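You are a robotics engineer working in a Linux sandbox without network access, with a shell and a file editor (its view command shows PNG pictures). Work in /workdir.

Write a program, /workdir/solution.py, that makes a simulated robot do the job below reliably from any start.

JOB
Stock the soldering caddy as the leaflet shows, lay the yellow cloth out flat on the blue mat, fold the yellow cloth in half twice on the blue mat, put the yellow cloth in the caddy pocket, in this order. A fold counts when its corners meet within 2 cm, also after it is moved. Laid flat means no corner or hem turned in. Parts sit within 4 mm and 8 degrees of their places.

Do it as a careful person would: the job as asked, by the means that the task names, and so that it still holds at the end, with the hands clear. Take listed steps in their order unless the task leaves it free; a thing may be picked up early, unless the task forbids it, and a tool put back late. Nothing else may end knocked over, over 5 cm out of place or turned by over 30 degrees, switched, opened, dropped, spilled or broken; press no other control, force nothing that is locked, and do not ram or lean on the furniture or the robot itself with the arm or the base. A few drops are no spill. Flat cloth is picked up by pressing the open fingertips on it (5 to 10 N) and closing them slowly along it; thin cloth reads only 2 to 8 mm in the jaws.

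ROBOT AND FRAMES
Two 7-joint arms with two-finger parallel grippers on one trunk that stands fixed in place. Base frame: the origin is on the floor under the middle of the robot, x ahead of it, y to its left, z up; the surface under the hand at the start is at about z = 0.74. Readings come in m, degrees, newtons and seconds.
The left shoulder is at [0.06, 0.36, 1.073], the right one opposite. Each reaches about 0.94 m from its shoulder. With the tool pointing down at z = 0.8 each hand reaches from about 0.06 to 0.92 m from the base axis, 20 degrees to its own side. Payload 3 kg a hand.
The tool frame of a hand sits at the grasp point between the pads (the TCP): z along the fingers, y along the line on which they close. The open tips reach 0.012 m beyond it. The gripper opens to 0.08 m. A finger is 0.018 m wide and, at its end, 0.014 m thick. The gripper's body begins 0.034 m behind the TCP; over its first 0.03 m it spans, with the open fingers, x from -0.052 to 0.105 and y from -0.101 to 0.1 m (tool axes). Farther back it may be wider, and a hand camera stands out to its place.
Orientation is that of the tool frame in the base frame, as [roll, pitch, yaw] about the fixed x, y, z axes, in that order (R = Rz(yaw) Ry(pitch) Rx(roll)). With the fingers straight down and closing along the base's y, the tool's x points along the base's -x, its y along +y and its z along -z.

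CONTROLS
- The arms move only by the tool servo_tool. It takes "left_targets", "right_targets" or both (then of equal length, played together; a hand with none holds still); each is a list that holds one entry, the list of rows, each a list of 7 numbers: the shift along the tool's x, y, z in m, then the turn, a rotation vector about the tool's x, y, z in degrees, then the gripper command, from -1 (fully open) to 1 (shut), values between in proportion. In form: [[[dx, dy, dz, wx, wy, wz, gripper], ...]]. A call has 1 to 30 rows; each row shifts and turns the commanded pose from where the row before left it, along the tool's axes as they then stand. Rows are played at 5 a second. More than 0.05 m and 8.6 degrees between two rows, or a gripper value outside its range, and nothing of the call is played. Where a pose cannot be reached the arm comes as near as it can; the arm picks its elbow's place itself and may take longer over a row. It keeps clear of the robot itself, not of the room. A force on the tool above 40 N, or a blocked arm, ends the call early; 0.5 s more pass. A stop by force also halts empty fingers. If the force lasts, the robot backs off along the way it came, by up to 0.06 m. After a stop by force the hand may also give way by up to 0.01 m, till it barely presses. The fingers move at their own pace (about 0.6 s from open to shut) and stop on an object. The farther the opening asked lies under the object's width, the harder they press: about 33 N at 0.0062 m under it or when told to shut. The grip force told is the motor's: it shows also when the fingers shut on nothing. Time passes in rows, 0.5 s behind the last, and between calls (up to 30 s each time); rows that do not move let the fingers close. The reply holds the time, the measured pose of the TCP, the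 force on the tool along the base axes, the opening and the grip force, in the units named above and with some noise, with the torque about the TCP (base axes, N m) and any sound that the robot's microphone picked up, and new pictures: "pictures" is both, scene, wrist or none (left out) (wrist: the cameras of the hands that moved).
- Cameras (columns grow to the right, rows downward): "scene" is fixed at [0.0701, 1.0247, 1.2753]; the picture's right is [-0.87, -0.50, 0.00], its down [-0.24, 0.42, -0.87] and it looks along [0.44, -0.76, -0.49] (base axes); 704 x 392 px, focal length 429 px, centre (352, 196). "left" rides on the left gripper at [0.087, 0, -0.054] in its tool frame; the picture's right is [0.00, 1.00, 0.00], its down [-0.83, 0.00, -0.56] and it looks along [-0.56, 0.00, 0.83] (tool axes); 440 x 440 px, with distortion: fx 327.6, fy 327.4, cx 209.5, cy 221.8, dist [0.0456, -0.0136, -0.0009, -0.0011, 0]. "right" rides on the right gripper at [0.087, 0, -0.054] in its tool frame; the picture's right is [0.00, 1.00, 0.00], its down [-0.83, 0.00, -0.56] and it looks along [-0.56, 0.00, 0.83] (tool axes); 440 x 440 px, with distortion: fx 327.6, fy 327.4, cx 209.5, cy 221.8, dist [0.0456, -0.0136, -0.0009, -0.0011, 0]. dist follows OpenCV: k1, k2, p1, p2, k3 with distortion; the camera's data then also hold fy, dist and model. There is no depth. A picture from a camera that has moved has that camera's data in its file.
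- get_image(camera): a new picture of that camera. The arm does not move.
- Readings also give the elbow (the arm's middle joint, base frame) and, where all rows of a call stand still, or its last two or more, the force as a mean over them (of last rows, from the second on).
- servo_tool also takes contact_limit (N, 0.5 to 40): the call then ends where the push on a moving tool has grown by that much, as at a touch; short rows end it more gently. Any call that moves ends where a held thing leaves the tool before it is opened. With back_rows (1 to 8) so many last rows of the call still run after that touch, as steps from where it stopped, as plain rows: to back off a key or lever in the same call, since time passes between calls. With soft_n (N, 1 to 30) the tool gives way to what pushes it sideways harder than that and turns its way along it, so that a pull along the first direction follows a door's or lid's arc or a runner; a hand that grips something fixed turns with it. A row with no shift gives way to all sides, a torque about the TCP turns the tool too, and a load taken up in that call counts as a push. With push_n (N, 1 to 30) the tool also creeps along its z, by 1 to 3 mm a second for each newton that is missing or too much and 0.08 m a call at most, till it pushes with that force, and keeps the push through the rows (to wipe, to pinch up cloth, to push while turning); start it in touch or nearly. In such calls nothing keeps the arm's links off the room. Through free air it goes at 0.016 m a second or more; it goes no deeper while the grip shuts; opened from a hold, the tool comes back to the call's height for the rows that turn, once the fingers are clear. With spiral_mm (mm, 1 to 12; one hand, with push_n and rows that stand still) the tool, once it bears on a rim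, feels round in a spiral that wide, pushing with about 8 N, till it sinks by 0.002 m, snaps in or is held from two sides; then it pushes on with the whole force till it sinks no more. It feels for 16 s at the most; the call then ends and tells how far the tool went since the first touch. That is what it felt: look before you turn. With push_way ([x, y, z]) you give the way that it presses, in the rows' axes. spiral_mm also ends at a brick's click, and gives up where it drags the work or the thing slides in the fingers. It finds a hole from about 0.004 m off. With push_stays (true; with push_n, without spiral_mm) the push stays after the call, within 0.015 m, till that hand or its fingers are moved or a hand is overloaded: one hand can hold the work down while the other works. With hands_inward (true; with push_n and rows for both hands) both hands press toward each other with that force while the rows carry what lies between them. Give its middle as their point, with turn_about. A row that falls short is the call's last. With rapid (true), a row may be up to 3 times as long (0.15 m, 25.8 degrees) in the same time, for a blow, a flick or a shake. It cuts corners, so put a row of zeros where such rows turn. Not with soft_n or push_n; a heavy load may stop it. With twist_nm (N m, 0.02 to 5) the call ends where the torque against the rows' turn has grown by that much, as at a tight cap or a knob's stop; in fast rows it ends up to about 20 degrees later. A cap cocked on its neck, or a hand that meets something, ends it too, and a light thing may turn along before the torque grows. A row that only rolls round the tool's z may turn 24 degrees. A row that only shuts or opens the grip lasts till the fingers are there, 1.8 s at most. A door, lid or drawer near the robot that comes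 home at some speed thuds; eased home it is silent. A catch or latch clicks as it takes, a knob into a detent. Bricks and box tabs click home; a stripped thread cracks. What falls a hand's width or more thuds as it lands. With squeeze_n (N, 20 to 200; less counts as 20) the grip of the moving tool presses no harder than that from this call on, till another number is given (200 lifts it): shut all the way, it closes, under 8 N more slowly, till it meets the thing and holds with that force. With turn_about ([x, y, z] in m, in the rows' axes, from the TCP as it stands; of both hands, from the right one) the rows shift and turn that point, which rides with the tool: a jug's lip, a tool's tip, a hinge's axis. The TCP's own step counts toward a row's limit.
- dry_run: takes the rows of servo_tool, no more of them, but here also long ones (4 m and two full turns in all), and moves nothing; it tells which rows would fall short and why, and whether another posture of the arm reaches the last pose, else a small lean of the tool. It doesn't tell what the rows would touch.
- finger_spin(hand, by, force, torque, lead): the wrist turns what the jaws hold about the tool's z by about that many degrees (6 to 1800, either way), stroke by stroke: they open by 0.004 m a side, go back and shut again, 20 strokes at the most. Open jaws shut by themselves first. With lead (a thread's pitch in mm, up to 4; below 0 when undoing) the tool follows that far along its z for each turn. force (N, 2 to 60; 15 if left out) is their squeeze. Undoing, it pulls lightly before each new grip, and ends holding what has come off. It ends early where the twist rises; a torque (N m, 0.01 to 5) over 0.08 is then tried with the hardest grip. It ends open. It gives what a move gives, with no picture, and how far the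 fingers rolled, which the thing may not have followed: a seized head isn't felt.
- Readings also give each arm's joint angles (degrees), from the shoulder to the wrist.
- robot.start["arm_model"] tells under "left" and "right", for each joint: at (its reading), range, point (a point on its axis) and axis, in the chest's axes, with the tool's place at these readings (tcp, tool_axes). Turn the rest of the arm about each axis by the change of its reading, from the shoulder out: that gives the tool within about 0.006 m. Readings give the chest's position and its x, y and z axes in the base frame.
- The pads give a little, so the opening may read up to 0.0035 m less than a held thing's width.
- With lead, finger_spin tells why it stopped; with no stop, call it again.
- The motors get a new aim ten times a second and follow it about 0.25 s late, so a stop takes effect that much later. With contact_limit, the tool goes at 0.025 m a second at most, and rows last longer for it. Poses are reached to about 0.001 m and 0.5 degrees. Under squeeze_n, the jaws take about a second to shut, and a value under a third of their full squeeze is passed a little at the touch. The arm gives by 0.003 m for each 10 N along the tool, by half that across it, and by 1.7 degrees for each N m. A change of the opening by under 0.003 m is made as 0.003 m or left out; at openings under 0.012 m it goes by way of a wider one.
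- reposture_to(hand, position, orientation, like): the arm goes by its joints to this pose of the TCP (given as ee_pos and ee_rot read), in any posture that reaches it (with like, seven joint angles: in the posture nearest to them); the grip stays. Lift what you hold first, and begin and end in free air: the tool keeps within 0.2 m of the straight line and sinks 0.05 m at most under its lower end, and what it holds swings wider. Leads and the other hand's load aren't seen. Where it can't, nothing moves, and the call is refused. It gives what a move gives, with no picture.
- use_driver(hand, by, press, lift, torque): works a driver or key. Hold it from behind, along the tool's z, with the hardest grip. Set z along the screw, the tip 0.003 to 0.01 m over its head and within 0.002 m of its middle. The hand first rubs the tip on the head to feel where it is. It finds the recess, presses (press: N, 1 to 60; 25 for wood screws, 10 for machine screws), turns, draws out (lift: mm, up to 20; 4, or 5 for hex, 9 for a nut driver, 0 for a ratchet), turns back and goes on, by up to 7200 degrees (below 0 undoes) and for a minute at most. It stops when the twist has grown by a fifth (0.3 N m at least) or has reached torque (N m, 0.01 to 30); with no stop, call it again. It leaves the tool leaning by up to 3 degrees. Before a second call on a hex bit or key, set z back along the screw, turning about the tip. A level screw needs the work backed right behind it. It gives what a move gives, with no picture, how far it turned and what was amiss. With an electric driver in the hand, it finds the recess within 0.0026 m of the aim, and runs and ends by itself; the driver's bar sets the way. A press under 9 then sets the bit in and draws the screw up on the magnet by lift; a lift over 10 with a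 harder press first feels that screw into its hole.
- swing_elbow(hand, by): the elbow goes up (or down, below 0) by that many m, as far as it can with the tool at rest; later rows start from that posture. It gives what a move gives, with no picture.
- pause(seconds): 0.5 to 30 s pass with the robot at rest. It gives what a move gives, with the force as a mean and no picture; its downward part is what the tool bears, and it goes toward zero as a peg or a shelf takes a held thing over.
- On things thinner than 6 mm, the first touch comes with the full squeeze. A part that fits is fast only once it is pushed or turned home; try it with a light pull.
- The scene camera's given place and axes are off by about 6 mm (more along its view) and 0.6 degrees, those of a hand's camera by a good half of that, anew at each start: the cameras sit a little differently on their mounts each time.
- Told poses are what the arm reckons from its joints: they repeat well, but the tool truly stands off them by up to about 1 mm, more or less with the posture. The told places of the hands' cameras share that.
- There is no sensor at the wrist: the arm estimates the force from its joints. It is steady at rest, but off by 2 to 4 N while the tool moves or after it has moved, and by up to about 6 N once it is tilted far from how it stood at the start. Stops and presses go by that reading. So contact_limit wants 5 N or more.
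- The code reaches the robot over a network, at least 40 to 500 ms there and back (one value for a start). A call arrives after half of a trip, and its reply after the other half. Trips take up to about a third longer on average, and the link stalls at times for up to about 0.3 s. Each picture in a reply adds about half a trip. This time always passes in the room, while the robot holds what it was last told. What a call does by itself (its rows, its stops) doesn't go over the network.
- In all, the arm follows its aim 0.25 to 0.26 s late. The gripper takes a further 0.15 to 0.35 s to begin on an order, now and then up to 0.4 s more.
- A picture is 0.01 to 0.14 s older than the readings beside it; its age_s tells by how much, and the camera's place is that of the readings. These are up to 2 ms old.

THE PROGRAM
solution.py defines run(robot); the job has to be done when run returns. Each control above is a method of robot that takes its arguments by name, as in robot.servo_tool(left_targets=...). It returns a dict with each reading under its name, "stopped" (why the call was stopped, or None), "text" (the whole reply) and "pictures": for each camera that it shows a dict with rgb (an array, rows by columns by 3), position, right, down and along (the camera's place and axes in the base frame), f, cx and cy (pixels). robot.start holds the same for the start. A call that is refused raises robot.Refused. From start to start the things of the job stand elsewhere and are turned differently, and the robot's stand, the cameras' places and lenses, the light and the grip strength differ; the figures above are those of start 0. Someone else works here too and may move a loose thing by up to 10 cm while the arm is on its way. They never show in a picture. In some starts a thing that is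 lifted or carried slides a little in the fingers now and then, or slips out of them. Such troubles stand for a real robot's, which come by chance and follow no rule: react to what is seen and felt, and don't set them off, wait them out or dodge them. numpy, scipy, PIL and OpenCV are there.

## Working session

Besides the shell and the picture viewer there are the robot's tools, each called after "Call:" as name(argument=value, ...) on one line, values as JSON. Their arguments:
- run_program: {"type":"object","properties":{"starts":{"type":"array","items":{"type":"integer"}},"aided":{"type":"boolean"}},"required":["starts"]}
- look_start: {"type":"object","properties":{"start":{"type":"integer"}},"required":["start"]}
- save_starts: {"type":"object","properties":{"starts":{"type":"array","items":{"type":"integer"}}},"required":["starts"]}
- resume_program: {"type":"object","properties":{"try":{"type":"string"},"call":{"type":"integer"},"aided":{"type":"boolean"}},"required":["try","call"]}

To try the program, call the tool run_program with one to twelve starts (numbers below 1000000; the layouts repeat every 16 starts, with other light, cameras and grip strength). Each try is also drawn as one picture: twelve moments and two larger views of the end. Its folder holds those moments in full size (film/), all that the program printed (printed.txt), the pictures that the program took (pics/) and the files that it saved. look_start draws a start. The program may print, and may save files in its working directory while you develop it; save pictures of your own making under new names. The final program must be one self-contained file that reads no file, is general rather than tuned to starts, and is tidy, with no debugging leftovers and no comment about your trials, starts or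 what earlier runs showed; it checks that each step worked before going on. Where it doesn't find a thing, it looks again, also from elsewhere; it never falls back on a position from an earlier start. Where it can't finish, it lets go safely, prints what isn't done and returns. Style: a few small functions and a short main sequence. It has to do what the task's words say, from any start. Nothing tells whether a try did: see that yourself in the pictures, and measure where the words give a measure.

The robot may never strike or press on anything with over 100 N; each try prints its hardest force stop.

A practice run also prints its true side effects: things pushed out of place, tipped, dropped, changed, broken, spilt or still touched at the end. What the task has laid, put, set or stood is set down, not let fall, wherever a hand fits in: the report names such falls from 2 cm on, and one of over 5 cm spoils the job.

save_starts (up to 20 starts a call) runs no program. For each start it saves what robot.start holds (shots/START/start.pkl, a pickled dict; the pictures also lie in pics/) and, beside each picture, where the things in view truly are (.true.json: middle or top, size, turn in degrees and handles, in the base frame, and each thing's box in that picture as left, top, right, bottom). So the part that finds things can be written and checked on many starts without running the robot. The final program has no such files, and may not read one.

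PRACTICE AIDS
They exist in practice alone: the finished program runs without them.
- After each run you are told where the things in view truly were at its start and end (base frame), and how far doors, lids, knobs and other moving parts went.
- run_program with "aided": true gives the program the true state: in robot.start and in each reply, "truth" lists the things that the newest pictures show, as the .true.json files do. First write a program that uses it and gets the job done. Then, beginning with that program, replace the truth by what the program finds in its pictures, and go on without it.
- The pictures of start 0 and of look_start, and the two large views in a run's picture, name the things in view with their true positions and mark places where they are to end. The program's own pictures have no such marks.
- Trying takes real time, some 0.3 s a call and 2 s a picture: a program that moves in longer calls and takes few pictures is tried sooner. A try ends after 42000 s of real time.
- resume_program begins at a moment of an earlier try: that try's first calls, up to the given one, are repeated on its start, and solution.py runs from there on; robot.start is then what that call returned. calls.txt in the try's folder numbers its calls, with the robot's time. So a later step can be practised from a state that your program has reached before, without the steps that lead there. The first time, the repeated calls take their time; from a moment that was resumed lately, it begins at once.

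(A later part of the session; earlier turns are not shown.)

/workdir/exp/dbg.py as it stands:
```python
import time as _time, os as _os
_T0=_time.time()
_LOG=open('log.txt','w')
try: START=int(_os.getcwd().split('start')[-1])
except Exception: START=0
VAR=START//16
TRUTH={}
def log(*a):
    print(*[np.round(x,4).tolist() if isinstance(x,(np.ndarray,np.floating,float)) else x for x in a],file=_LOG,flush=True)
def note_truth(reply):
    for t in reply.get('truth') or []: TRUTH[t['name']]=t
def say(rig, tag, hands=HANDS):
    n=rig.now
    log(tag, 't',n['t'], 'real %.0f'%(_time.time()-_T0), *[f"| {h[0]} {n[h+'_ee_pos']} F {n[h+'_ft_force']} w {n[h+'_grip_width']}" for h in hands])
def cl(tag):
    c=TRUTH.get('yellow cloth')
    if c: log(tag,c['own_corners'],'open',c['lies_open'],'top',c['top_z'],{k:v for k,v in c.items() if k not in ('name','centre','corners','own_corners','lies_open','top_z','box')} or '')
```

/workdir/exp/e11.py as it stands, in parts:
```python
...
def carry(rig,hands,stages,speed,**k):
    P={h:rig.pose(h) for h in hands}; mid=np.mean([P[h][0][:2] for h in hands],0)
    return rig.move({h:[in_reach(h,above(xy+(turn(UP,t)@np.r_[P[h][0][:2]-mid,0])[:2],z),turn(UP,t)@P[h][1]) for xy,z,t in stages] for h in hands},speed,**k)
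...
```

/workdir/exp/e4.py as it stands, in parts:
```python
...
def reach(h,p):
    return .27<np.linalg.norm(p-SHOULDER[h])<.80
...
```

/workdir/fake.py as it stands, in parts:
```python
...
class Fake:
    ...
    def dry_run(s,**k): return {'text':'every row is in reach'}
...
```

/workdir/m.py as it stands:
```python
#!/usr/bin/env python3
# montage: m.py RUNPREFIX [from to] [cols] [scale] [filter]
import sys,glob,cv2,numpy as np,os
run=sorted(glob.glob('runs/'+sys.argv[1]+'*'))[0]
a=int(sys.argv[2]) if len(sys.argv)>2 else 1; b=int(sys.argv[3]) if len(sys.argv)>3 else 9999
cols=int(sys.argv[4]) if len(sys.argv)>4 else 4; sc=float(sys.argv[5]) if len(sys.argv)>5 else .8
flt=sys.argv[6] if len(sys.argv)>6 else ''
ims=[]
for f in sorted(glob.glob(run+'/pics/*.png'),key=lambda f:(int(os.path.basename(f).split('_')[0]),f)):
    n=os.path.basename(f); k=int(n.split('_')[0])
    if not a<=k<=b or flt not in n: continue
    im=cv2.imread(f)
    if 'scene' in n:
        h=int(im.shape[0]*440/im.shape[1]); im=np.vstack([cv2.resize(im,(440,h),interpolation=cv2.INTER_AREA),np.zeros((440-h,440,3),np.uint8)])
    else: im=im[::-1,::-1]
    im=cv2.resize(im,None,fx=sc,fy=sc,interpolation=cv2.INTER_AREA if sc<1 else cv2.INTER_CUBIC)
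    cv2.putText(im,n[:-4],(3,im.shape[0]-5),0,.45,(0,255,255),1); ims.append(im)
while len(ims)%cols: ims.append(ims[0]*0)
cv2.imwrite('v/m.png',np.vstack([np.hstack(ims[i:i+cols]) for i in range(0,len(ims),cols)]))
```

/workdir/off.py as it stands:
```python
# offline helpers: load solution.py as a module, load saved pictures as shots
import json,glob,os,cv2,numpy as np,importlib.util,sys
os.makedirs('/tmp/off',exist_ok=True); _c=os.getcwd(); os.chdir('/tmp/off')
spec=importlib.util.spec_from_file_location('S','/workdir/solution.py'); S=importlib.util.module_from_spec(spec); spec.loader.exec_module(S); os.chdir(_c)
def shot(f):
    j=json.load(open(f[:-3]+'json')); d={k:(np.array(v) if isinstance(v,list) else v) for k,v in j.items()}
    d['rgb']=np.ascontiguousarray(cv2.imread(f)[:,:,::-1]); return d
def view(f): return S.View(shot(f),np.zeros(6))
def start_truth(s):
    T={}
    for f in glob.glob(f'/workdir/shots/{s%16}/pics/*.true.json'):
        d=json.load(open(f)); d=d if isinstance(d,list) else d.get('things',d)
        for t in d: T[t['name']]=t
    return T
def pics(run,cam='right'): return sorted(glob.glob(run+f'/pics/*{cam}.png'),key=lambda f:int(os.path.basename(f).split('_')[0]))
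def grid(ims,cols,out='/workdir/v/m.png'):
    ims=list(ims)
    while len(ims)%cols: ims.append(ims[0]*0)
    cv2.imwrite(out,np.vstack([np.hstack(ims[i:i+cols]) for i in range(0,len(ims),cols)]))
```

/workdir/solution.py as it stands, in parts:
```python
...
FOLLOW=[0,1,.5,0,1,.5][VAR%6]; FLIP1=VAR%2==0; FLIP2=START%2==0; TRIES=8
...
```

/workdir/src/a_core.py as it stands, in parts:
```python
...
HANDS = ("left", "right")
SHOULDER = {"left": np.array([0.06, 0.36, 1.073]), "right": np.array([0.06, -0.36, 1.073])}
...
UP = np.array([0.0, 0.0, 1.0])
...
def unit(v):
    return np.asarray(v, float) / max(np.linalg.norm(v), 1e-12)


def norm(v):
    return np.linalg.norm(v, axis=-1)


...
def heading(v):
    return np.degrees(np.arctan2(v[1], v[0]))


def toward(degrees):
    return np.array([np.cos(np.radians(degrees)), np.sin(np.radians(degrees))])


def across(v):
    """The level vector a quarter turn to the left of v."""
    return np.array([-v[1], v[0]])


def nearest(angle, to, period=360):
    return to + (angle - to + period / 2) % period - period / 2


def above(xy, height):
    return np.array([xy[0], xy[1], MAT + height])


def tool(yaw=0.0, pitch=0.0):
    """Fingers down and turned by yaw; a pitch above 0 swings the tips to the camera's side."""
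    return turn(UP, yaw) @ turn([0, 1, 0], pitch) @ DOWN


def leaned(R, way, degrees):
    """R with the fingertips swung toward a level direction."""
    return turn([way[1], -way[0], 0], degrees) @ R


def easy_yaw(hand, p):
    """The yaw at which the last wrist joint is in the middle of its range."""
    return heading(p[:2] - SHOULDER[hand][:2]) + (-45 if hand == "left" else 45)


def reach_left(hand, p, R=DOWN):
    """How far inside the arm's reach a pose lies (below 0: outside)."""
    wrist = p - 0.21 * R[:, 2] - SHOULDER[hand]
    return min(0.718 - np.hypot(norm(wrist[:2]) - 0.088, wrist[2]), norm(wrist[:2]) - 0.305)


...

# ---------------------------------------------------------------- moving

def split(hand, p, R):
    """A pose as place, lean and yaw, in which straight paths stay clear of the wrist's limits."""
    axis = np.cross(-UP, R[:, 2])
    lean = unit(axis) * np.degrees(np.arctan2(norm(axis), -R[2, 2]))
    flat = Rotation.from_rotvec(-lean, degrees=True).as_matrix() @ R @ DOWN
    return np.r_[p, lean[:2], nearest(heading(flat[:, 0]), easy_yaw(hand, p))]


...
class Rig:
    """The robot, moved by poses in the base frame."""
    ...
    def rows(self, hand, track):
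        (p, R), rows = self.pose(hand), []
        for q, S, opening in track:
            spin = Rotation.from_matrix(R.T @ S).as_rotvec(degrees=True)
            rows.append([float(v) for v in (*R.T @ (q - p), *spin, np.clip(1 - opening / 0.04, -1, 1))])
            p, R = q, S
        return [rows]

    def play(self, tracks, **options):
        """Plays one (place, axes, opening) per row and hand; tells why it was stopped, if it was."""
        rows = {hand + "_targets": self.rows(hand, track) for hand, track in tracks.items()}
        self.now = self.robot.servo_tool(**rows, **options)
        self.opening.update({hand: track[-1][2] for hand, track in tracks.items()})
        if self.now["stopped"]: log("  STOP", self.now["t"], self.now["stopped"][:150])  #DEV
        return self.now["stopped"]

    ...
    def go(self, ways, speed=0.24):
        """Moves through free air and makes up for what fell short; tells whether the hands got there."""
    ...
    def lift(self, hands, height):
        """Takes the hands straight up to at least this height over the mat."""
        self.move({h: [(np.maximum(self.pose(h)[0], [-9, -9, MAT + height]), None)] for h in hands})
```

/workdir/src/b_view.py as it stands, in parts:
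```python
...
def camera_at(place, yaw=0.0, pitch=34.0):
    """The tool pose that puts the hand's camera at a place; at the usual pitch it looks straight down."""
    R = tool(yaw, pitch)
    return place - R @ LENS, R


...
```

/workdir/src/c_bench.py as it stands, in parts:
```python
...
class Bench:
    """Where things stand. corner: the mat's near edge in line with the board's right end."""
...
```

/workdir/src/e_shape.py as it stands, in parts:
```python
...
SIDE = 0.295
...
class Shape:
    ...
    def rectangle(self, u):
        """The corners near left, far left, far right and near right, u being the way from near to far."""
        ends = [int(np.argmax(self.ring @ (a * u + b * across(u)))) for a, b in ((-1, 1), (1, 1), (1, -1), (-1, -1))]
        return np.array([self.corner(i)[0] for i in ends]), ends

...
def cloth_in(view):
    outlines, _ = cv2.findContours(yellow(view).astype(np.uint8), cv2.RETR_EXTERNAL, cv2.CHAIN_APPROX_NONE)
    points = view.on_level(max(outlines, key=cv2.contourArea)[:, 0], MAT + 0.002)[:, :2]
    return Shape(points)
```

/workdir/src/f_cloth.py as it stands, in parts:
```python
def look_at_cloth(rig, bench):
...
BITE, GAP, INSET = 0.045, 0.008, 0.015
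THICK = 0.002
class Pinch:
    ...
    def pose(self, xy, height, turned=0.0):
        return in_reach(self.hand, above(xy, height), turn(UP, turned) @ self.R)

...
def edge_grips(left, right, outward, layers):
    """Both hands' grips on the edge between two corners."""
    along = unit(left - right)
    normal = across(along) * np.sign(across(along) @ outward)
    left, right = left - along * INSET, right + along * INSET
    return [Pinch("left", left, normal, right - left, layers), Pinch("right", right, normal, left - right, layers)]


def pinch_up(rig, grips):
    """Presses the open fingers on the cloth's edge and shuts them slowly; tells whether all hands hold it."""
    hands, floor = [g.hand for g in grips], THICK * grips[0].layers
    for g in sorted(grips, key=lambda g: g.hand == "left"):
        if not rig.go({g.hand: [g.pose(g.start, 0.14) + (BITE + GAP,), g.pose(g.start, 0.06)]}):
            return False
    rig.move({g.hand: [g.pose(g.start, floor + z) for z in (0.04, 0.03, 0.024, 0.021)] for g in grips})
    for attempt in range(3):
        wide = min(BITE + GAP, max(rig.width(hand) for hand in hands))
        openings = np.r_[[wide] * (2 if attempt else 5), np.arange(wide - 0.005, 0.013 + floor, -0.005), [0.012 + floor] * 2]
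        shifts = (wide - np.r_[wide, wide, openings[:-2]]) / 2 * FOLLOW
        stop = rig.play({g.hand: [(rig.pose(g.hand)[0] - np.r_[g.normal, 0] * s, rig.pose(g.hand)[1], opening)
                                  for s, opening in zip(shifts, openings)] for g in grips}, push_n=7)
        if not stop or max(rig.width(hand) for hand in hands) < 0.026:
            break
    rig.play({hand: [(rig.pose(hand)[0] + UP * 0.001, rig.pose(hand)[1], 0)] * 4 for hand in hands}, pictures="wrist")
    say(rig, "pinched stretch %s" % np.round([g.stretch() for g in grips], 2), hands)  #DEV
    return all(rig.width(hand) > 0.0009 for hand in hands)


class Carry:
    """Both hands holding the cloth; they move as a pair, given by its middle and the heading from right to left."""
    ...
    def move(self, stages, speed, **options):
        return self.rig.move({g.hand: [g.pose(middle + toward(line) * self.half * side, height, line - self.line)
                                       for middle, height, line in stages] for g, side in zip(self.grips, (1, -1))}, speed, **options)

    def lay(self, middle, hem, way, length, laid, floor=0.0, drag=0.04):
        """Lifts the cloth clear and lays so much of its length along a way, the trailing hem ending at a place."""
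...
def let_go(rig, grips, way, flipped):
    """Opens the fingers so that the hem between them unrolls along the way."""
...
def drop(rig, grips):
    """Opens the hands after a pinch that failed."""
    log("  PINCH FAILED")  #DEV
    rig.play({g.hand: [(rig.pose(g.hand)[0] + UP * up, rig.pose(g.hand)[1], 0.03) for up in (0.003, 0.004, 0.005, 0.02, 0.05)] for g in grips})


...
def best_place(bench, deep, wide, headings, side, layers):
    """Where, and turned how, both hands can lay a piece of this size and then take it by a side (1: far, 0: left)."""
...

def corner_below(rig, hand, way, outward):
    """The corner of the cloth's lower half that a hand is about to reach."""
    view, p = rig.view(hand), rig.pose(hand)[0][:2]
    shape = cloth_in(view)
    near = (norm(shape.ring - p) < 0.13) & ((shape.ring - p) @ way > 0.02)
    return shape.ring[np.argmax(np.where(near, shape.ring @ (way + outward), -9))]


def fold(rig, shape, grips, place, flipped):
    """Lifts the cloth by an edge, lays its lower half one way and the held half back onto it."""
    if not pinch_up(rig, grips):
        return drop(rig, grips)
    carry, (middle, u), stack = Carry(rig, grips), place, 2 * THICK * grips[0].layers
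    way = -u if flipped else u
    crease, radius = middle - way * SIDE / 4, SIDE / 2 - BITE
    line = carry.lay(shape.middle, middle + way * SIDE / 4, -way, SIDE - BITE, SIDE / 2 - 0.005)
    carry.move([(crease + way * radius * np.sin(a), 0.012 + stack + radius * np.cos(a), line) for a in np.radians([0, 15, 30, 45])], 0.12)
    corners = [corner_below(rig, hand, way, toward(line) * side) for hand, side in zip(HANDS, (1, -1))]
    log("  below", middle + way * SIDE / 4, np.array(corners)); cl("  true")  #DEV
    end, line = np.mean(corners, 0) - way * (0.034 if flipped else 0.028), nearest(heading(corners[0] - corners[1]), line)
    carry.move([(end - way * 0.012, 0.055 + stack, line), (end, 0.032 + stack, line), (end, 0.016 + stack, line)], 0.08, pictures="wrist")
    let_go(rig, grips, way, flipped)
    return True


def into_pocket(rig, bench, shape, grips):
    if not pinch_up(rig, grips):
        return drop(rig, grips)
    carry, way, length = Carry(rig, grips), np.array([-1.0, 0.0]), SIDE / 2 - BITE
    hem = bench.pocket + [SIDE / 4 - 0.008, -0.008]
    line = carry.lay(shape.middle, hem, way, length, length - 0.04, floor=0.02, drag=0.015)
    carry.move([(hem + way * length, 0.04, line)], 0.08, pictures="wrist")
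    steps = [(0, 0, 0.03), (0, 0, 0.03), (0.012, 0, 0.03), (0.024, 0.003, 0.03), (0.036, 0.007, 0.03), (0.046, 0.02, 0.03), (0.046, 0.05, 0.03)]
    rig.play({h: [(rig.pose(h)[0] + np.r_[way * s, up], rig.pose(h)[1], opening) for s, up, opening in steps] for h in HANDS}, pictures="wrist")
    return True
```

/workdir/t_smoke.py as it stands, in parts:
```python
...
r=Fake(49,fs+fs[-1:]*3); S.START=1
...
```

View /workdir/v/m.png

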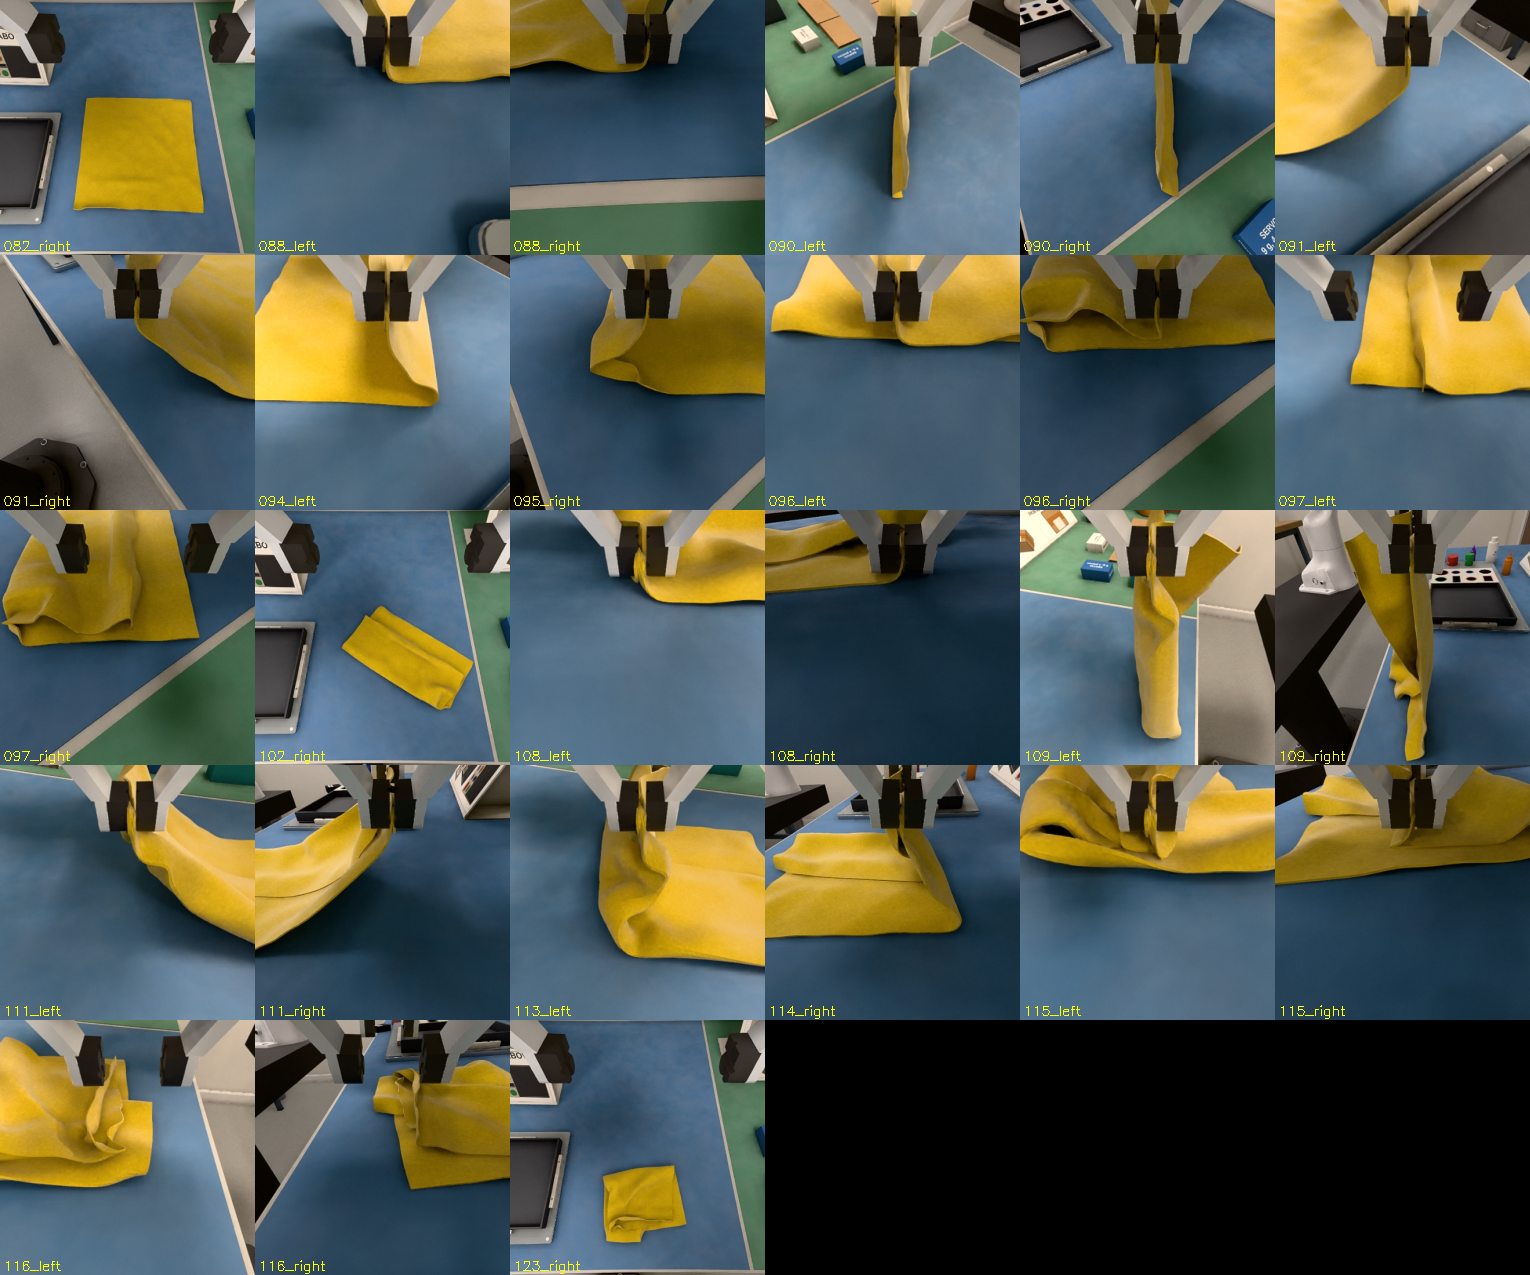

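```bash
cd /workdir
cat > exp/e16.py <<'E'
def state(rig,bench,tag):
    shape=look_at_cloth(rig,bench); return shape,np.array(TRUTH['yellow cloth']['own_corners'])
def nudge(rig,hand,xy,d,push,opening=0.0,yaw=-90):
    R=tool(yaw)
    rig.go({hand:[(above(xy,.12),R,opening),(above(xy,.05),R)]})
    rig.move({hand:[(above(xy,z),R) for z in (.03,.022,.019)]})
    p=rig.pose(hand)[0]; n=max(int(norm(d)/.004),1)
    rig.play({hand:[(p,R,opening)]*5+[(p+np.r_[d,0]*(i+1)/n,R,opening) for i in range(n)]+[(p+np.r_[d,0],R,opening)]*2},push_n=push,pictures='wrist')
    say(rig,'nudged %s by %s'%(xy.round(3),d),[hand])
    rig.move({hand:[(rig.pose(hand)[0]+UP*z,None) for z in (.004,.012,.06)]},pictures='wrist')
    cl('  after')
def run(robot):
    rig=Rig(robot); bench=Bench(np.array([.535,.27]))
    shape,c=state(rig,bench,'start')
    rig.go({"right": [(above(bench.corner + [0.16, -0.5], 0.36), tool(0))]})
    left=c[np.argsort(-c[:,1])[:2]]; top=left[np.argmax(left[:,2])][:2]; inw=np.sign(shape.middle-top)
    nudge(rig,'left',top+inw*.03,np.array([-inw[0]*.025,0]),5)
    nudge(rig,'left',top+inw*[.03,.03],np.array([inw[0]*.025,0]),5)
    nudge(rig,'left',top+inw*[.05,.04],np.array([0,.025]),3)
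    nudge(rig,'left',top+inw*[.05,.04],np.array([-inw[0]*.025,0]),1.5)
    state(rig,bench,'end')
E
./build.sh src/a_core.py src/b_view.py exp/dbg.py src/c_bench.py src/e_shape.py src/f_cloth.py exp/e16.py && python3 -c "import ast;ast.parse(open('solution.py').read())" && ls runs | tail -5; sed -n 55,68p runs/010_start49/calls.txt | cut -c1-120
```

```text
659 solution.py
021_start36
021_start54
021_start74
021_start95
021_start97
55 146.0 s servo_tool
56 146.2 s get_image
57 150.1 s servo_tool
58 157.7 s servo_tool
59 162.9 s servo_tool
60 163.0 s get_image
61 167.5 s servo_tool
62 169.2 s servo_tool
63 172.9 s servo_tool
64 176.6 s servo_tool
65 180.0 s servo_tool
66 184.8 s servo_tool
67 185.0 s get_image
68 187.3 s servo_tool
```

Call:
resume_program(try="010_start49", call=66, aided=true)

```text
start 49: the program ran to its end; ended at 236 s after 27 calls; force stops 0; side effects: none; picture: runs/022_start49/film.png
truly, at the start (base frame, m): cleaner bottle middle [0.62, 0.485, 0.796], turned 93.0 degrees; flux bottle middle [0.615, 0.404, 0.79], turned -68.0 degrees; solder paste jar middle [0.519, 0.408, 0.772], turned -145.0 degrees; solder tube middle [0.556, 0.461, 0.789], turned -54.0 degrees; tip tinner pot middle [0.533, 0.529, 0.765], turned -121.0 degrees; solder mask bottle middle [0.408, 0.534, 0.776], turned 127.0 degrees; swab box middle [0.638, 0.538, 0.778], turned 165.0 degrees; braid box middle [0.36, 0.431, 0.749], turned -52.0 degrees; yellow cloth middle [0.592, -0.141, 0.757], its own corners [[0.702, -0.122, 0.744], [0.647, -0.193, 0.741], [0.547, -0.156, 0.741], [0.551, -0.037, 0.741]], 28% lying open; blue mat top [0.745, 0.195, 0.74], turned 90.0 degrees; caddy pocket top [0.535, 0.141, 0.754], turned -90.0 degrees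; soldering caddy middle [0.535, 0.204, 0.761], turned -90.0 degrees; caddy board middle [0.535, 0.27, 0.75], turned -90.0 degrees
truly, at the end (base frame, m): cleaner bottle middle [0.62, 0.485, 0.796], turned 93.0 degrees; flux bottle middle [0.615, 0.404, 0.79], turned -68.0 degrees; solder paste jar middle [0.519, 0.408, 0.772], turned -145.0 degrees; solder tube middle [0.556, 0.461, 0.789], turned -54.0 degrees; tip tinner pot middle [0.533, 0.529, 0.765], turned -121.0 degrees; solder mask bottle middle [0.408, 0.534, 0.776], turned 127.0 degrees; swab box middle [0.638, 0.538, 0.778], turned 165.0 degrees; braid box middle [0.36, 0.431, 0.749], turned -52.0 degrees; yellow cloth middle [0.453, -0.197, 0.745], its own corners [[0.381, -0.347, 0.746], [0.384, -0.058, 0.753], [0.397, -0.047, 0.747], [0.394, -0.34, 0.758]], 50% lying open; blue mat top [0.745, 0.195, 0.74], turned 90.0 degrees; caddy pocket top [0.535, 0.141, 0.754], turned -90.0 degrees; soldering caddy middle [0.535, 0.204, 0.761], turned -90.0 degrees; caddy board middle [0.535, 0.27, 0.75], turned -90.0 degrees; caddy leaflet middle [0.871, 0.162, 0.873], turned -104.0 degrees
truly, parts that move: brown carton left top flap turns from 90 (shut) to 0 (open) degrees: 0 at the start, 0 to 0 on the way, 0 at the end; brown carton left wall turns from 90 (shut) to 0 (open) degrees: 2 at the start, 2 to 2 on the way, 2 at the end; brown carton left bottom flap turns from 90 (shut) to 0 (open) degrees: 0 at the start, 0 to 0 on the way, 0 at the end; brown carton front bottom flap turns from 90 (shut) to 0 (open) degrees: 0 at the start, 0 to 0 on the way, 0 at the end
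```

```bash
cd /workdir && cat runs/022_start49/log.txt | cut -c1-200; ./m.py 022 1 999 5 0.65 t.png
```

```text
  unwind left [-89.6, 50.2, 112.2, 137.6, -47.7, 73.7, -9.6] [12.5, -16.1, 0.6, 141.2, 0.2, 54.8, -46.5]
  unwind right [-11.3, -10.4, 29.8, 116.5, 8.5, 82.2, 15.6] [27.2, -9.0, -6.0, 116.6, 2.9, 81.7, 20.5]
state [[0.381, -0.347, 0.746], [0.386, -0.059, 0.754], [0.405, -0.051, 0.752], [0.394, -0.339, 0.758]] open 0.5 top 0.758 
nudged [ 0.416 -0.089] by [-0.025  0.   ] t 204.4 real 1358 | l [0.3924, -0.0895, 0.7548] F [-0.4, 0.5, 5.6] w 0.0
  after [[0.381, -0.347, 0.746], [0.386, -0.059, 0.754], [0.405, -0.051, 0.752], [0.394, -0.339, 0.758]] open 0.5 top 0.758 
nudged [ 0.416 -0.089] by [0.025 0.   ] t 212.1 real 1420 | l [0.4412, -0.0894, 0.7544] F [-6.1, 1.7, 5.7] w 0.0
  after [[0.381, -0.347, 0.746], [0.386, -0.059, 0.754], [0.405, -0.051, 0.752], [0.394, -0.339, 0.758]] open 0.5 top 0.758 
nudged [ 0.436 -0.099] by [0.    0.025] t 219.7 real 1476 | l [0.4358, -0.0743, 0.7546] F [-3.4, 0.2, 5.8] w 0.0
  after [[0.381, -0.347, 0.746], [0.386, -0.059, 0.754], [0.405, -0.051, 0.752], [0.394, -0.339, 0.758]] open 0.5 top 0.758 
nudged [ 0.436 -0.099] by [-0.025  0.   ] t 227.2 real 1532 | l [0.4111, -0.099, 0.7555] F [-1.8, 1.2, 2.1] w 0.0
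  after [[0.381, -0.347, 0.746], [0.386, -0.059, 0.754], [0.405, -0.051, 0.752], [0.394, -0.339, 0.758]] open 0.5 top 0.758 
state [[0.381, -0.347, 0.746], [0.384, -0.058, 0.753], [0.397, -0.047, 0.747], [0.394, -0.34, 0.758]] open 0.5 top 0.758 
```

View /workdir/v/m.png

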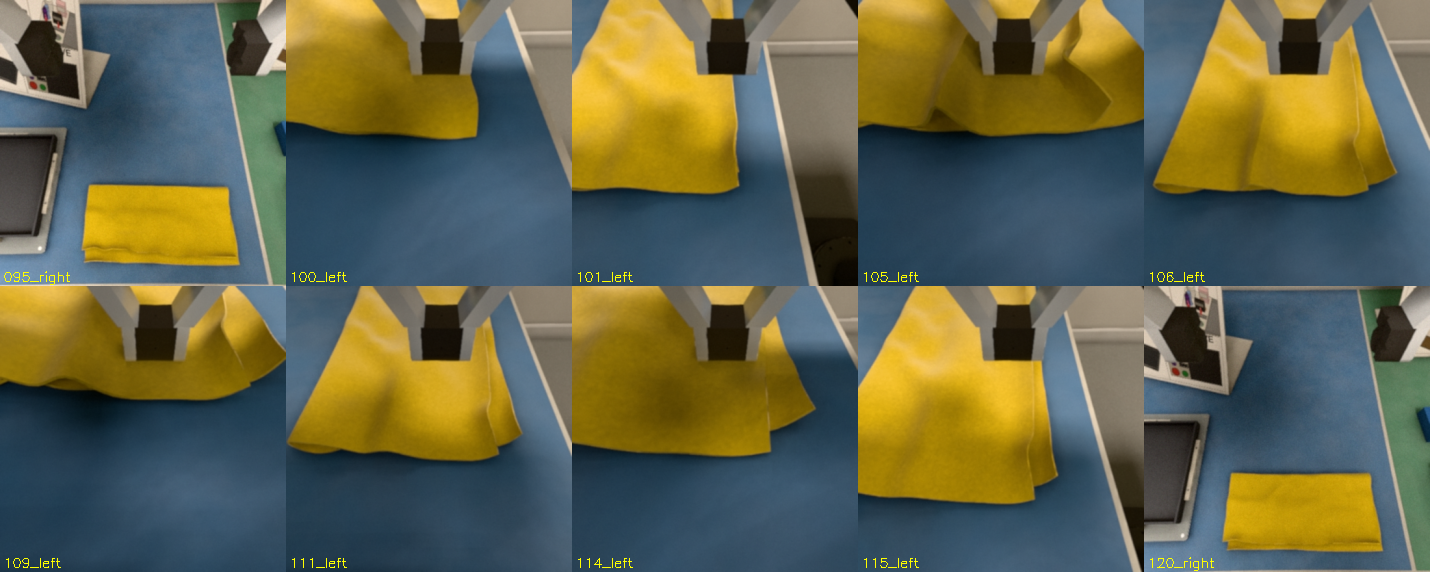

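```bash
cd /workdir
python3 - <<'E'
import re
s=open('src/a_core.py').read()
s=s.replace('''        if self.now["stopped"]: log("  STOP"''','''        note_truth(self.now)  #DEV
        if self.now["stopped"]: log("  STOP"''')
s=s.replace('''# ---------------------------------------------------------------- moving
''','''def arm_balls(hand, p, R):
    """Balls (middles, radii) that cover the forearm and the hand when the elbow is up."""
    shoulder, z = SHOULDER[hand], R[:, 2]
    top = p - 0.21 * z
    wrist = top - 0.088 * unit(top - shoulder - (top - shoulder) @ z * z)
    way, far = unit(wrist - shoulder), norm(wrist - shoulder)
    part = (far ** 2 + 0.327 ** 2 - 0.393 ** 2) / (2 * far)
    elbow = shoulder + part * way + np.sqrt(max(0.327 ** 2 - part ** 2, 0)) * unit(UP - way[2] * way)
    body = p + np.array([[0, 0, -0.15], [0, 0.07, -0.07], [0, -0.07, -0.07], [-0.02, 0, -0.07], [0.095, 0, -0.067]]) @ R.T
    return np.r_[np.linspace(elbow, wrist, 7), [top], body], np.array([0.06] * 8 + [0.05, 0.032, 0.032, 0.032, 0.022])


def arms_apart(left, right):
    """The clearance between the arms at two poses."""
    (a, r), (b, s) = arm_balls("left", *left), arm_balls("right", *right)
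    return (norm(a[:, None] - b) - r[:, None] - s).min()


# ---------------------------------------------------------------- moving
''')
open('src/a_core.py','w').write(s)
s=open('src/f_cloth.py').read()
a=s.index('def corner_below'); b=s.index('def into_pocket')
s=s[:a]+'''def corner_below(rig, hand, way, outward):
    """The corner of the cloth's lower half that a hand is about to reach."""
    view, p = rig.view(hand), rig.pose(hand)[0][:2]
    shape = cloth_in(view)
    near = (norm(shape.ring - p) < 0.13) & ((shape.ring - p) @ way > 0.02)
    return shape.ring[np.argmax(np.where(near, shape.ring @ (way + outward), -9))]


def fold(rig, shape, grips, place, flipped):
    """Lifts the cloth by an edge, lays its lower half one way and the held half back onto it."""
    if not pinch_up(rig, grips):
        return drop(rig, grips)
    carry, (middle, u), stack = Carry(rig, grips), place, 2 * THICK * grips[0].layers
    way = -u if flipped else u
    hem = middle + way * SIDE / 4
    line = carry.lay(shape.middle, hem, -way, SIDE - BITE, SIDE / 2 - 0.015)
    carry.move([(hem - way * back, height + stack, line) for back, height in ((0.13, 0.11), (0.1, 0.095), (0.075, 0.07))], 0.12)
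    corners = [corner_below(rig, hand, way, toward(line) * side) for hand, side in zip(HANDS, (1, -1))]
    log("  below", hem, np.array(corners)); cl("  true")  #DEV
    end, line = np.mean(corners, 0) - way * REACH, nearest(heading(corners[0] - corners[1]), line)
    carry.move([(end - way * 0.03, 0.04 + stack, line), (end - way * 0.012, 0.022 + stack, line), (end, 0.015 + stack, line)], 0.08, pictures="wrist")
    let_go(rig, grips, way, flipped)
    return True


'''+s[b:]
s=s.replace("/ 2 * FOLLOW","/ 2")
open('src/f_cloth.py','w').write(s)
E
cat > exp/e17.py <<'E'
import pickle
REACH=.03
def gaps(tag):
    c=np.array(TRUTH['yellow cloth']['own_corners']); log(tag,'gaps',np.sort([norm(c[i]-c[j]) for i in range(4) for j in range(i)]).round(3))
def sample(rig,n):
    rng=np.random.default_rng(0); out=[]
    while len(out)<n:
        mid=np.array([rng.uniform(.33,.65),rng.uniform(-.38,-.02)]); line=rng.uniform(-10,190); sp=rng.uniform(.11,.29); P={}
        for h,s in zip(HANDS,(1,-1)):
            inward=-s*toward(line); R=leaned(tool(heading(inward)+rng.normal()*25*(sp>.16)),inward,rng.uniform(0,22)*(rng.random()<.6))
            P[h]=(above(mid+s*toward(line)*sp/2,.015),R)
        if min(reach_left(h,*P[h]) for h in HANDS)<.005 or max(abs(nearest(heading(-P[h][1][:,0])-easy_yaw(h,P[h][0]),0)) for h in HANDS)>150: continue
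        if not -.05<arms_apart(P['left'],P['right'])<.09: continue
        up=lambda h:(P[h][0]+UP*.13,P[h][1])
        ways={'left':[rig.pose('left'),rig.pose('left'),up('left'),P['left']],'right':[up('right'),P['right'],P['right'],P['right']]}
        tracks={h:t[(len(t)-1)%4::4] for h,t in rig.tracks(ways,.24).items()}
        try: text=rig.robot.dry_run(**{h+'_targets':rig.rows(h,t[-30:]) for h,t in tracks.items()})['text']
        except Exception as e: text='REFUSED '+str(e)
        out.append((mid,line,sp,P,len(tracks['left']),text))
    pickle.dump(out,open('dry.pkl','wb')); log('sampled',_time.time()-_T0)
def run(robot):
    rig=Rig(robot); bench=Bench(np.array([.535,.27]))
    shape=look_at_cloth(rig,bench); gaps('ONCE'); u=toward(0)
    sample(rig,160)
    (nl,fl,fr,nr),_=shape.rectangle(u); log(shape.rectangle(u)[0]); place=best_place(bench,SIDE/2,SIDE/2,(0,10),1,4)
    grips=edge_grips(nl,fl,across(u),2); log('apart',arms_apart(*[g.pose(g.start,.015) for g in grips]))
    if not fold(rig,shape,grips,place,False): return
    shape=look_at_cloth(rig,bench); gaps('TWICE'); u=place[1]
    (nl,fl,fr,nr),_=shape.rectangle(u); log(shape.rectangle(u)[0])
    if not into_pocket(rig,bench,shape,edge_grips(fl,fr,u,4)): return
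    rig.lift(HANDS,.16); rig.go({"left": [(above(bench.corner + [0.14, 0.44], 0.3), tool(-60), 0.08)]})
    rig.go({'right':[camera_at(above(bench.pocket-[.1,0],.35),0,15)]}); rig.view('right'); gaps('POCKET'); cl('end')
E
./build.sh src/a_core.py src/b_view.py exp/dbg.py src/c_bench.py src/e_shape.py src/f_cloth.py exp/e17.py && python3 -c "import ast;ast.parse(open('solution.py').read())"; cat fake.py | head -40; cat t_smoke.py
```

```text
689 solution.py
# smoke test: a robot that only integrates rows and hands out saved pictures
from off import *
import pickle
from scipy.spatial.transform import Rotation as Ro
class Fake:
    class Refused(Exception): pass
    def __init__(s,start,files):
        s.start=pickle.load(open(f'/workdir/shots/{start%16}/start.pkl','rb')); s.start['truth']=list(start_truth(start).values()); s.n=dict(s.start); s.files=list(files); s.calls=0
    def servo_tool(s,**k):
        s.calls+=1; n=dict(s.n)
        for h in('left','right'):
            if h+'_targets' in k:
                rows=k[h+'_targets'][0]; assert 1<=len(rows)<=30,len(rows)
                p=np.array(n[h+'_ee_pos']); R=Ro.from_euler('xyz',n[h+'_ee_rot'],degrees=True)
                for r in rows:
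                    assert np.linalg.norm(r[:3])<=.05 and np.linalg.norm(r[3:6])<=8.6,r
                    p=p+R.apply(r[:3]); R=R*Ro.from_rotvec(r[3:6],degrees=True); assert p[2]>.750,p
                n[h+'_ee_pos']=p.round(4).tolist(); n[h+'_ee_rot']=R.as_euler('xyz',degrees=True).round(2).tolist(); n[h+'_grip_width']=max(.002,(1-r[6])*.04)
        if 'left_targets' in k and 'right_targets' in k: assert len(k['left_targets'][0])==len(k['right_targets'][0])
        n['text']=''; n['t']=round(n['t']+len(rows)/5+.7,1); s.n=n; return n
    def reposture_to(s,**k): return s.n
    def dry_run(s,**k): return {'text':'every row is in reach'}
    def get_image(s,camera):
        if s.n[camera+'_ee_pos'][2]>1.1 and len(s.files)>1 or not hasattr(s,'f'): s.f=s.files.pop(0)
        return {'pictures':{camera:shot(s.f)}}
if __name__=='__main__':
    r=Fake(49,[f'runs/010_start49/pics/{k:03d}_right.png' for k in (80,89,97,97,97)])
    S.corner_below=lambda rig,hand,way,outward: rig.pose(hand)[0][:2]+way*.07+outward*.018
    S.note_truth(r.start); S.run(r); print(r.calls,r.n['t']); print(open('/tmp/off/log.txt').read()[-1500:])
from fake import *
fs=[f for f in pics('runs/010_start49')[1:] if view(f).at[2]>1.15]
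r=Fake(49,fs+fs[-1:]*3); S.START=1
S.corner_below=lambda rig,hand,way,outward: rig.pose(hand)[0][:2]+way*.07+outward*.018
S.note_truth(r.start); S.run(r); print(r.calls,r.n['t']); print('\n'.join(l[:150] for l in open('/tmp/off/log.txt').read().split('\n') if 'state' not in l and 'laid' not in l))
```

Call:
resume_program(try="010_start49", call=66, aided=true)

```text
start 49: the program ran to its end; ended at 233 s after 171 calls; force stops 0; side effects: none; picture: runs/023_start49/film.png
truly, at the start (base frame, m): cleaner bottle middle [0.62, 0.485, 0.796], turned 93.0 degrees; flux bottle middle [0.615, 0.404, 0.79], turned -68.0 degrees; solder paste jar middle [0.519, 0.408, 0.772], turned -145.0 degrees; solder tube middle [0.556, 0.461, 0.789], turned -54.0 degrees; tip tinner pot middle [0.533, 0.529, 0.765], turned -121.0 degrees; solder mask bottle middle [0.408, 0.534, 0.776], turned 127.0 degrees; swab box middle [0.638, 0.538, 0.778], turned 165.0 degrees; braid box middle [0.36, 0.431, 0.749], turned -52.0 degrees; yellow cloth middle [0.592, -0.141, 0.757], its own corners [[0.702, -0.122, 0.744], [0.647, -0.193, 0.741], [0.547, -0.156, 0.741], [0.551, -0.037, 0.741]], 28% lying open; blue mat top [0.745, 0.195, 0.74], turned 90.0 degrees; caddy pocket top [0.535, 0.141, 0.754], turned -90.0 degrees; soldering caddy middle [0.535, 0.204, 0.761], turned -90.0 degrees; caddy board middle [0.535, 0.27, 0.75], turned -90.0 degrees
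truly, at the end (base frame, m): cleaner bottle middle [0.62, 0.485, 0.796], turned 93.0 degrees; flux bottle middle [0.615, 0.404, 0.79], turned -68.0 degrees; solder paste jar middle [0.519, 0.408, 0.772], turned -145.0 degrees; solder tube middle [0.556, 0.461, 0.789], turned -54.0 degrees; tip tinner pot middle [0.533, 0.529, 0.765], turned -121.0 degrees; solder mask bottle middle [0.408, 0.534, 0.776], turned 127.0 degrees; swab box middle [0.638, 0.538, 0.778], turned 165.0 degrees; braid box middle [0.36, 0.431, 0.749], turned -52.0 degrees; yellow cloth middle [0.455, -0.198, 0.745], its own corners [[0.381, -0.347, 0.746], [0.386, -0.059, 0.754], [0.405, -0.051, 0.752], [0.394, -0.339, 0.758]], 50% lying open; blue mat top [0.745, 0.195, 0.74], turned 90.0 degrees; caddy pocket top [0.535, 0.141, 0.754], turned -90.0 degrees; soldering caddy middle [0.535, 0.204, 0.761], turned -90.0 degrees; caddy board middle [0.535, 0.27, 0.75], turned -90.0 degrees; caddy leaflet middle [0.871, 0.162, 0.873], turned -104.0 degrees
```

```bash
cd /workdir && cat runs/023_start49/log.txt | cut -c1-200; cat > t_dry.py <<'E'
from off import *
import pickle,re,collections
D=pickle.load(open(sys.argv[1],'rb'))
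print(collections.Counter(re.sub(r'[-\d.]+','#',d[5])[:260] for d in D).most_common(8))
rows=sorted((S.arms_apart(d[3]['left'],d[3]['right']),'every row' in d[5],d[1],d[2]) for d in D)
for lo in np.arange(-.05,.09,.01):
    r=[x for x in rows if lo<=x[0]<lo+.01]; print('%.2f'%lo,sum(x[1] for x in r),'/',len(r),' bad lines',[(int(x[2]),round(x[3],2)) for x in r if not x[1]][:9])
E
python3 t_dry.py runs/023_start49/dry.pkl
```

```text
  unwind left [-89.6, 50.2, 112.2, 137.6, -47.7, 73.7, -9.6] [12.3, -16.3, 0.7, 141.4, 0.4, 54.5, -46.8]
  unwind right [-11.4, -10.4, 29.8, 116.5, 8.5, 82.2, 15.6] [26.8, -9.1, -5.6, 116.7, 2.9, 81.6, 20.5]
state [[0.381, -0.347, 0.746], [0.386, -0.059, 0.754], [0.405, -0.051, 0.752], [0.394, -0.339, 0.758]] open 0.5 top 0.758 
ONCE gaps [0.019, 0.021, 0.28, 0.288, 0.288, 0.297]
sampled 232.4818
[[0.3872, -0.0535], [0.5306, -0.0454], [0.5251, -0.3469], [0.3816, -0.3469]]
  place [0.19, -0.24] 10.0 0.0766
apart 0.0208
  SHORT 229.2 {'left': [0.037, 0.141, 0.147, 1.395, 3.481, -26.779]}
  SHORT 230.6 {'left': [0.037, 0.141, 0.147, 1.303, 3.521, -26.783]}
  SHORT 231.5 {'left': [0.037, 0.141, 0.147, 1.303, 3.521, -26.783]}
  PINCH FAILED
[('every row is in reach', 86), ('left hand would fall short: row #, # (row #: the arm would meet the other arm; short by # m and # degrees; another posture of the arm reaches the last pose)', 50), ('left hand would fall short: row # (row #: the arm would meet the other arm; short by # m and # degrees; another posture of the arm reaches the last pose)', 19), ('left hand would fall short: row #, #, # (row #: the arm would meet the other arm; short by # m and # degrees; another posture of the arm reaches the last pose)', 4), ("left hand would fall short: row # (row #: the arm would meet the robot's body; short by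 # m and # degrees; no clear posture reaches the last pose from here; it does with the tool turned by [#, #, #] degrees about the base axes)", 1)]
-0.05 0 / 3  bad lines [(165, 0.12), (146, 0.12), (165, 0.17)]
-0.04 0 / 3  bad lines [(189, 0.16), (187, 0.13), (-7, 0.13)]
-0.03 0 / 4  bad lines [(177, 0.18), (-5, 0.12), (188, 0.14), (155, 0.11)]
-0.02 0 / 4  bad lines [(165, 0.12), (145, 0.12), (184, 0.12), (185, 0.18)]
-0.01 0 / 6  bad lines [(151, 0.14), (-4, 0.15), (132, 0.14), (154, 0.14), (179, 0.16), (154, 0.17)]
0.00 0 / 8  bad lines [(163, 0.13), (163, 0.17), (118, 0.13), (161, 0.19), (186, 0.21), (155, 0.2), (163, 0.17), (160, 0.26)]
0.01 2 / 11  bad lines [(157, 0.11), (188, 0.21), (130, 0.13), (126, 0.15), (154, 0.17), (174, 0.14), (169, 0.15), (189, 0.23), (111, 0.18)]
0.02 4 / 12  bad lines [(-4, 0.14), (147, 0.14), (141, 0.2), (133, 0.18), (4, 0.17), (104, 0.13), (177, 0.14), (182, 0.19)]
0.03 9 / 18  bad lines [(155, 0.15), (145, 0.17), (124, 0.12), (80, 0.12), (156, 0.17), (94, 0.12), (130, 0.19), (165, 0.23), (53, 0.13)]
0.04 7 / 16  bad lines [(143, 0.12), (151, 0.18), (131, 0.15), (101, 0.18), (183, 0.19), (158, 0.19), (142, 0.12), (140, 0.18), (134, 0.17)]
0.05 8 / 11  bad lines [(107, 0.13), (144, 0.16), (115, 0.21)]
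0.06 15 / 20  bad lines [(162, 0.18), (86, 0.19), (163, 0.22), (132, 0.14), (129, 0.14)]
0.07 23 / 25  bad lines [(69, 0.15), (138, 0.15)]
0.08 18 / 19  bad lines [(88, 0.2)]
0.09 0 / 0  bad lines []
```

```bash
cd /workdir && cat > t_dry2.py <<'E'
from off import *
import pickle,re
D=pickle.load(open('runs/023_start49/dry.pkl','rb'))
names=['f%d'%i for i in range(7)]+['top','cyl','h+','h-','box','cam']
out=[]
for mid,line,sp,P,n,t in D:
    bad=[int(x) for x in re.findall(r'\d+',t.split('(')[0])] if 'every' not in t else []
    up=(P['left'][0]+[0,0,.13],P['left'][1]); c=[]
    for L in (up,P['left']):
        (a,r),(b,s)=S.arm_balls('left',*L),S.arm_balls('right',*P['right']); d=S.norm(a[:,None]-b)-r[:,None]-s; i,j=np.unravel_index(d.argmin(),d.shape); c.append((d.min(),names[i]+'/'+names[j]))
    m=re.search(r'short by ([\d.]+)',t)
    out.append((min(c)[0],c,[b-n for b in bad],line,sp,m and m.group(1)))
out.sort(key=lambda o:o[0])
for o in out:
    if o[2] and o[0]>.025 or not o[2] and o[0]<.045: print('%.3f'%o[0],[('%.3f'%a,b) for a,b in o[1]],o[2],int(o[3]),round(o[4],2),o[5])
E
python3 t_dry2.py
```

```text
-0.029 [('-0.029', 'top/f3'), ('0.026', 'top/f4')] [] 157 0.25 None
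-0.026 [('-0.026', 'top/f3'), ('0.040', 'top/f5')] [] 162 0.24 None
-0.020 [('-0.020', 'top/f2'), ('0.020', 'top/f3')] [] 172 0.27 None
-0.013 [('-0.013', 'top/f3'), ('0.034', 'top/f5')] [] 166 0.17 None
-0.006 [('-0.006', 'top/f3'), ('0.042', 'top/f5')] [] 175 0.2 None
0.015 [('0.015', 'top/f3'), ('0.078', 'top/f5')] [] 177 0.23 None
0.015 [('0.024', 'box/top'), ('0.015', 'top/top')] [] 42 0.14 None
0.017 [('0.067', 'box/top'), ('0.017', 'f5/top')] [] 12 0.17 None
0.021 [('0.021', 'top/f3'), ('0.071', 'top/f4')] [] 158 0.27 None
0.023 [('0.023', 'top/f3'), ('0.077', 'top/f5')] [] 156 0.19 None
0.023 [('0.023', 'top/f2'), ('0.089', 'top/f4')] [] 166 0.26 None
0.023 [('0.023', 'box/top'), ('0.029', 'box/box')] [] 57 0.12 None
0.025 [('0.076', 'f6/top'), ('0.025', 'f5/top')] [0] 4 0.17 0.012
0.026 [('0.070', 'box/top'), ('0.026', 'f5/top')] [] 0 0.16 None
0.026 [('0.026', 'top/f4'), ('0.040', 'top/f5')] [-1, 0] 151 0.18 0.015
0.027 [('0.027', 'box/top'), ('0.031', 'box/box')] [] 45 0.12 None
0.028 [('0.028', 'top/f2'), ('0.078', 'top/f4')] [] 162 0.24 None
0.029 [('0.037', 'box/top'), ('0.029', 'top/top')] [-1, 0] 104 0.13 0.019
0.031 [('0.031', 'h-/f6'), ('0.041', 'top/f6')] [-1, 0] 131 0.15 0.004
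0.031 [('0.041', 'box/f6'), ('0.031', 'top/f6')] [0] 145 0.17 0.142
0.031 [('0.031', 'top/f4'), ('0.041', 'top/f5')] [] 141 0.16 None
0.031 [('0.031', 'box/top'), ('0.033', 'box/box')] [] 102 0.12 None
0.032 [('0.061', 'box/top'), ('0.032', 'box/box')] [0] 80 0.12 0.155
0.033 [('0.033', 'box/top'), ('0.041', 'box/box')] [] 78 0.12 None
0.035 [('0.043', 'box/top'), ('0.035', 'top/top')] [] 57 0.15 None
0.035 [('0.035', 'top/f4'), ('0.054', 'top/f6')] [-1, 0] 144 0.16 0.008
0.036 [('0.063', 'box/top'), ('0.036', 'box/box')] [-1, 0] 94 0.12 0.009
0.037 [('0.056', 'box/top'), ('0.037', 'box/box')] [] 66 0.13 None
0.037 [('0.037', 'h-/f5'), ('0.065', 'top/f6')] [] 150 0.18 None
0.037 [('0.037', 'box/f6'), ('0.063', 'top/f5')] [-1, 0] 162 0.18 0.042
0.037 [('0.044', 'box/top'), ('0.037', 'top/top')] [] 52 0.14 None
0.038 [('0.049', 'box/top'), ('0.038', 'box/box')] [0] 53 0.13 0.008
0.039 [('0.052', 'box/top'), ('0.039', 'h-/h+')] [] 82 0.16 None
0.039 [('0.039', 'h-/f6'), ('0.067', 'box/box')] [0] 129 0.14 0.149
0.040 [('0.045', 'box/top'), ('0.040', 'box/box')] [] 97 0.12 None
0.040 [('0.040', 'top/f4'), ('0.063', 'top/f5')] [] 158 0.16 None
0.041 [('0.041', 'box/top'), ('0.049', 'box/box')] [] 128 0.13 None
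0.041 [('0.041', 'top/f3'), ('0.075', 'top/f5')] [] 148 0.19 None
0.042 [('0.076', 'h+/top'), ('0.042', 'h+/h-')] [-1, 0] 101 0.18 0.011
0.042 [('0.042', 'box/top'), ('0.050', 'box/box')] [] 48 0.14 None
0.043 [('0.048', 'top/f4'), ('0.043', 'top/f6')] [-1, 0] 158 0.19 0.019
0.043 [('0.043', 'box/top'), ('0.048', 'f6/top')] [] 39 0.14 None
0.043 [('0.043', 'top/f4'), ('0.056', 'top/f5')] [] 158 0.23 None
0.043 [('0.060', 'box/top'), ('0.043', 'box/box')] [] 70 0.12 None
0.044 [('0.054', 'box/f6'), ('0.044', 'top/f6')] [0] 140 0.18 0.063
0.044 [('0.044', 'top/f3'), ('0.074', 'top/f5')] [] 160 0.19 None
0.049 [('0.057', 'box/f6'), ('0.049', 'top/f6')] [0] 134 0.17 0.049
0.052 [('0.070', 'h-/f6'), ('0.052', 'box/box')] [0] 107 0.13 0.075
0.058 [('0.058', 'box/f6'), ('0.077', 'box/box')] [-1] 138 0.15 0.009
0.058 [('0.058', 'h-/f6'), ('0.067', 'box/box')] [-1, 0] 132 0.14 0.024
0.059 [('0.062', 'top/f4'), ('0.059', 'top/f6')] [0] 115 0.21 0.02
0.066 [('0.071', 'top/f4'), ('0.066', 'top/f6')] [0] 86 0.19 0.074
0.071 [('0.077', 'box/top'), ('0.071', 'box/box')] [0] 69 0.15 0.144
0.081 [('0.090', 'box/top'), ('0.081', 'top/top')] [0] 88 0.2 0.006
```

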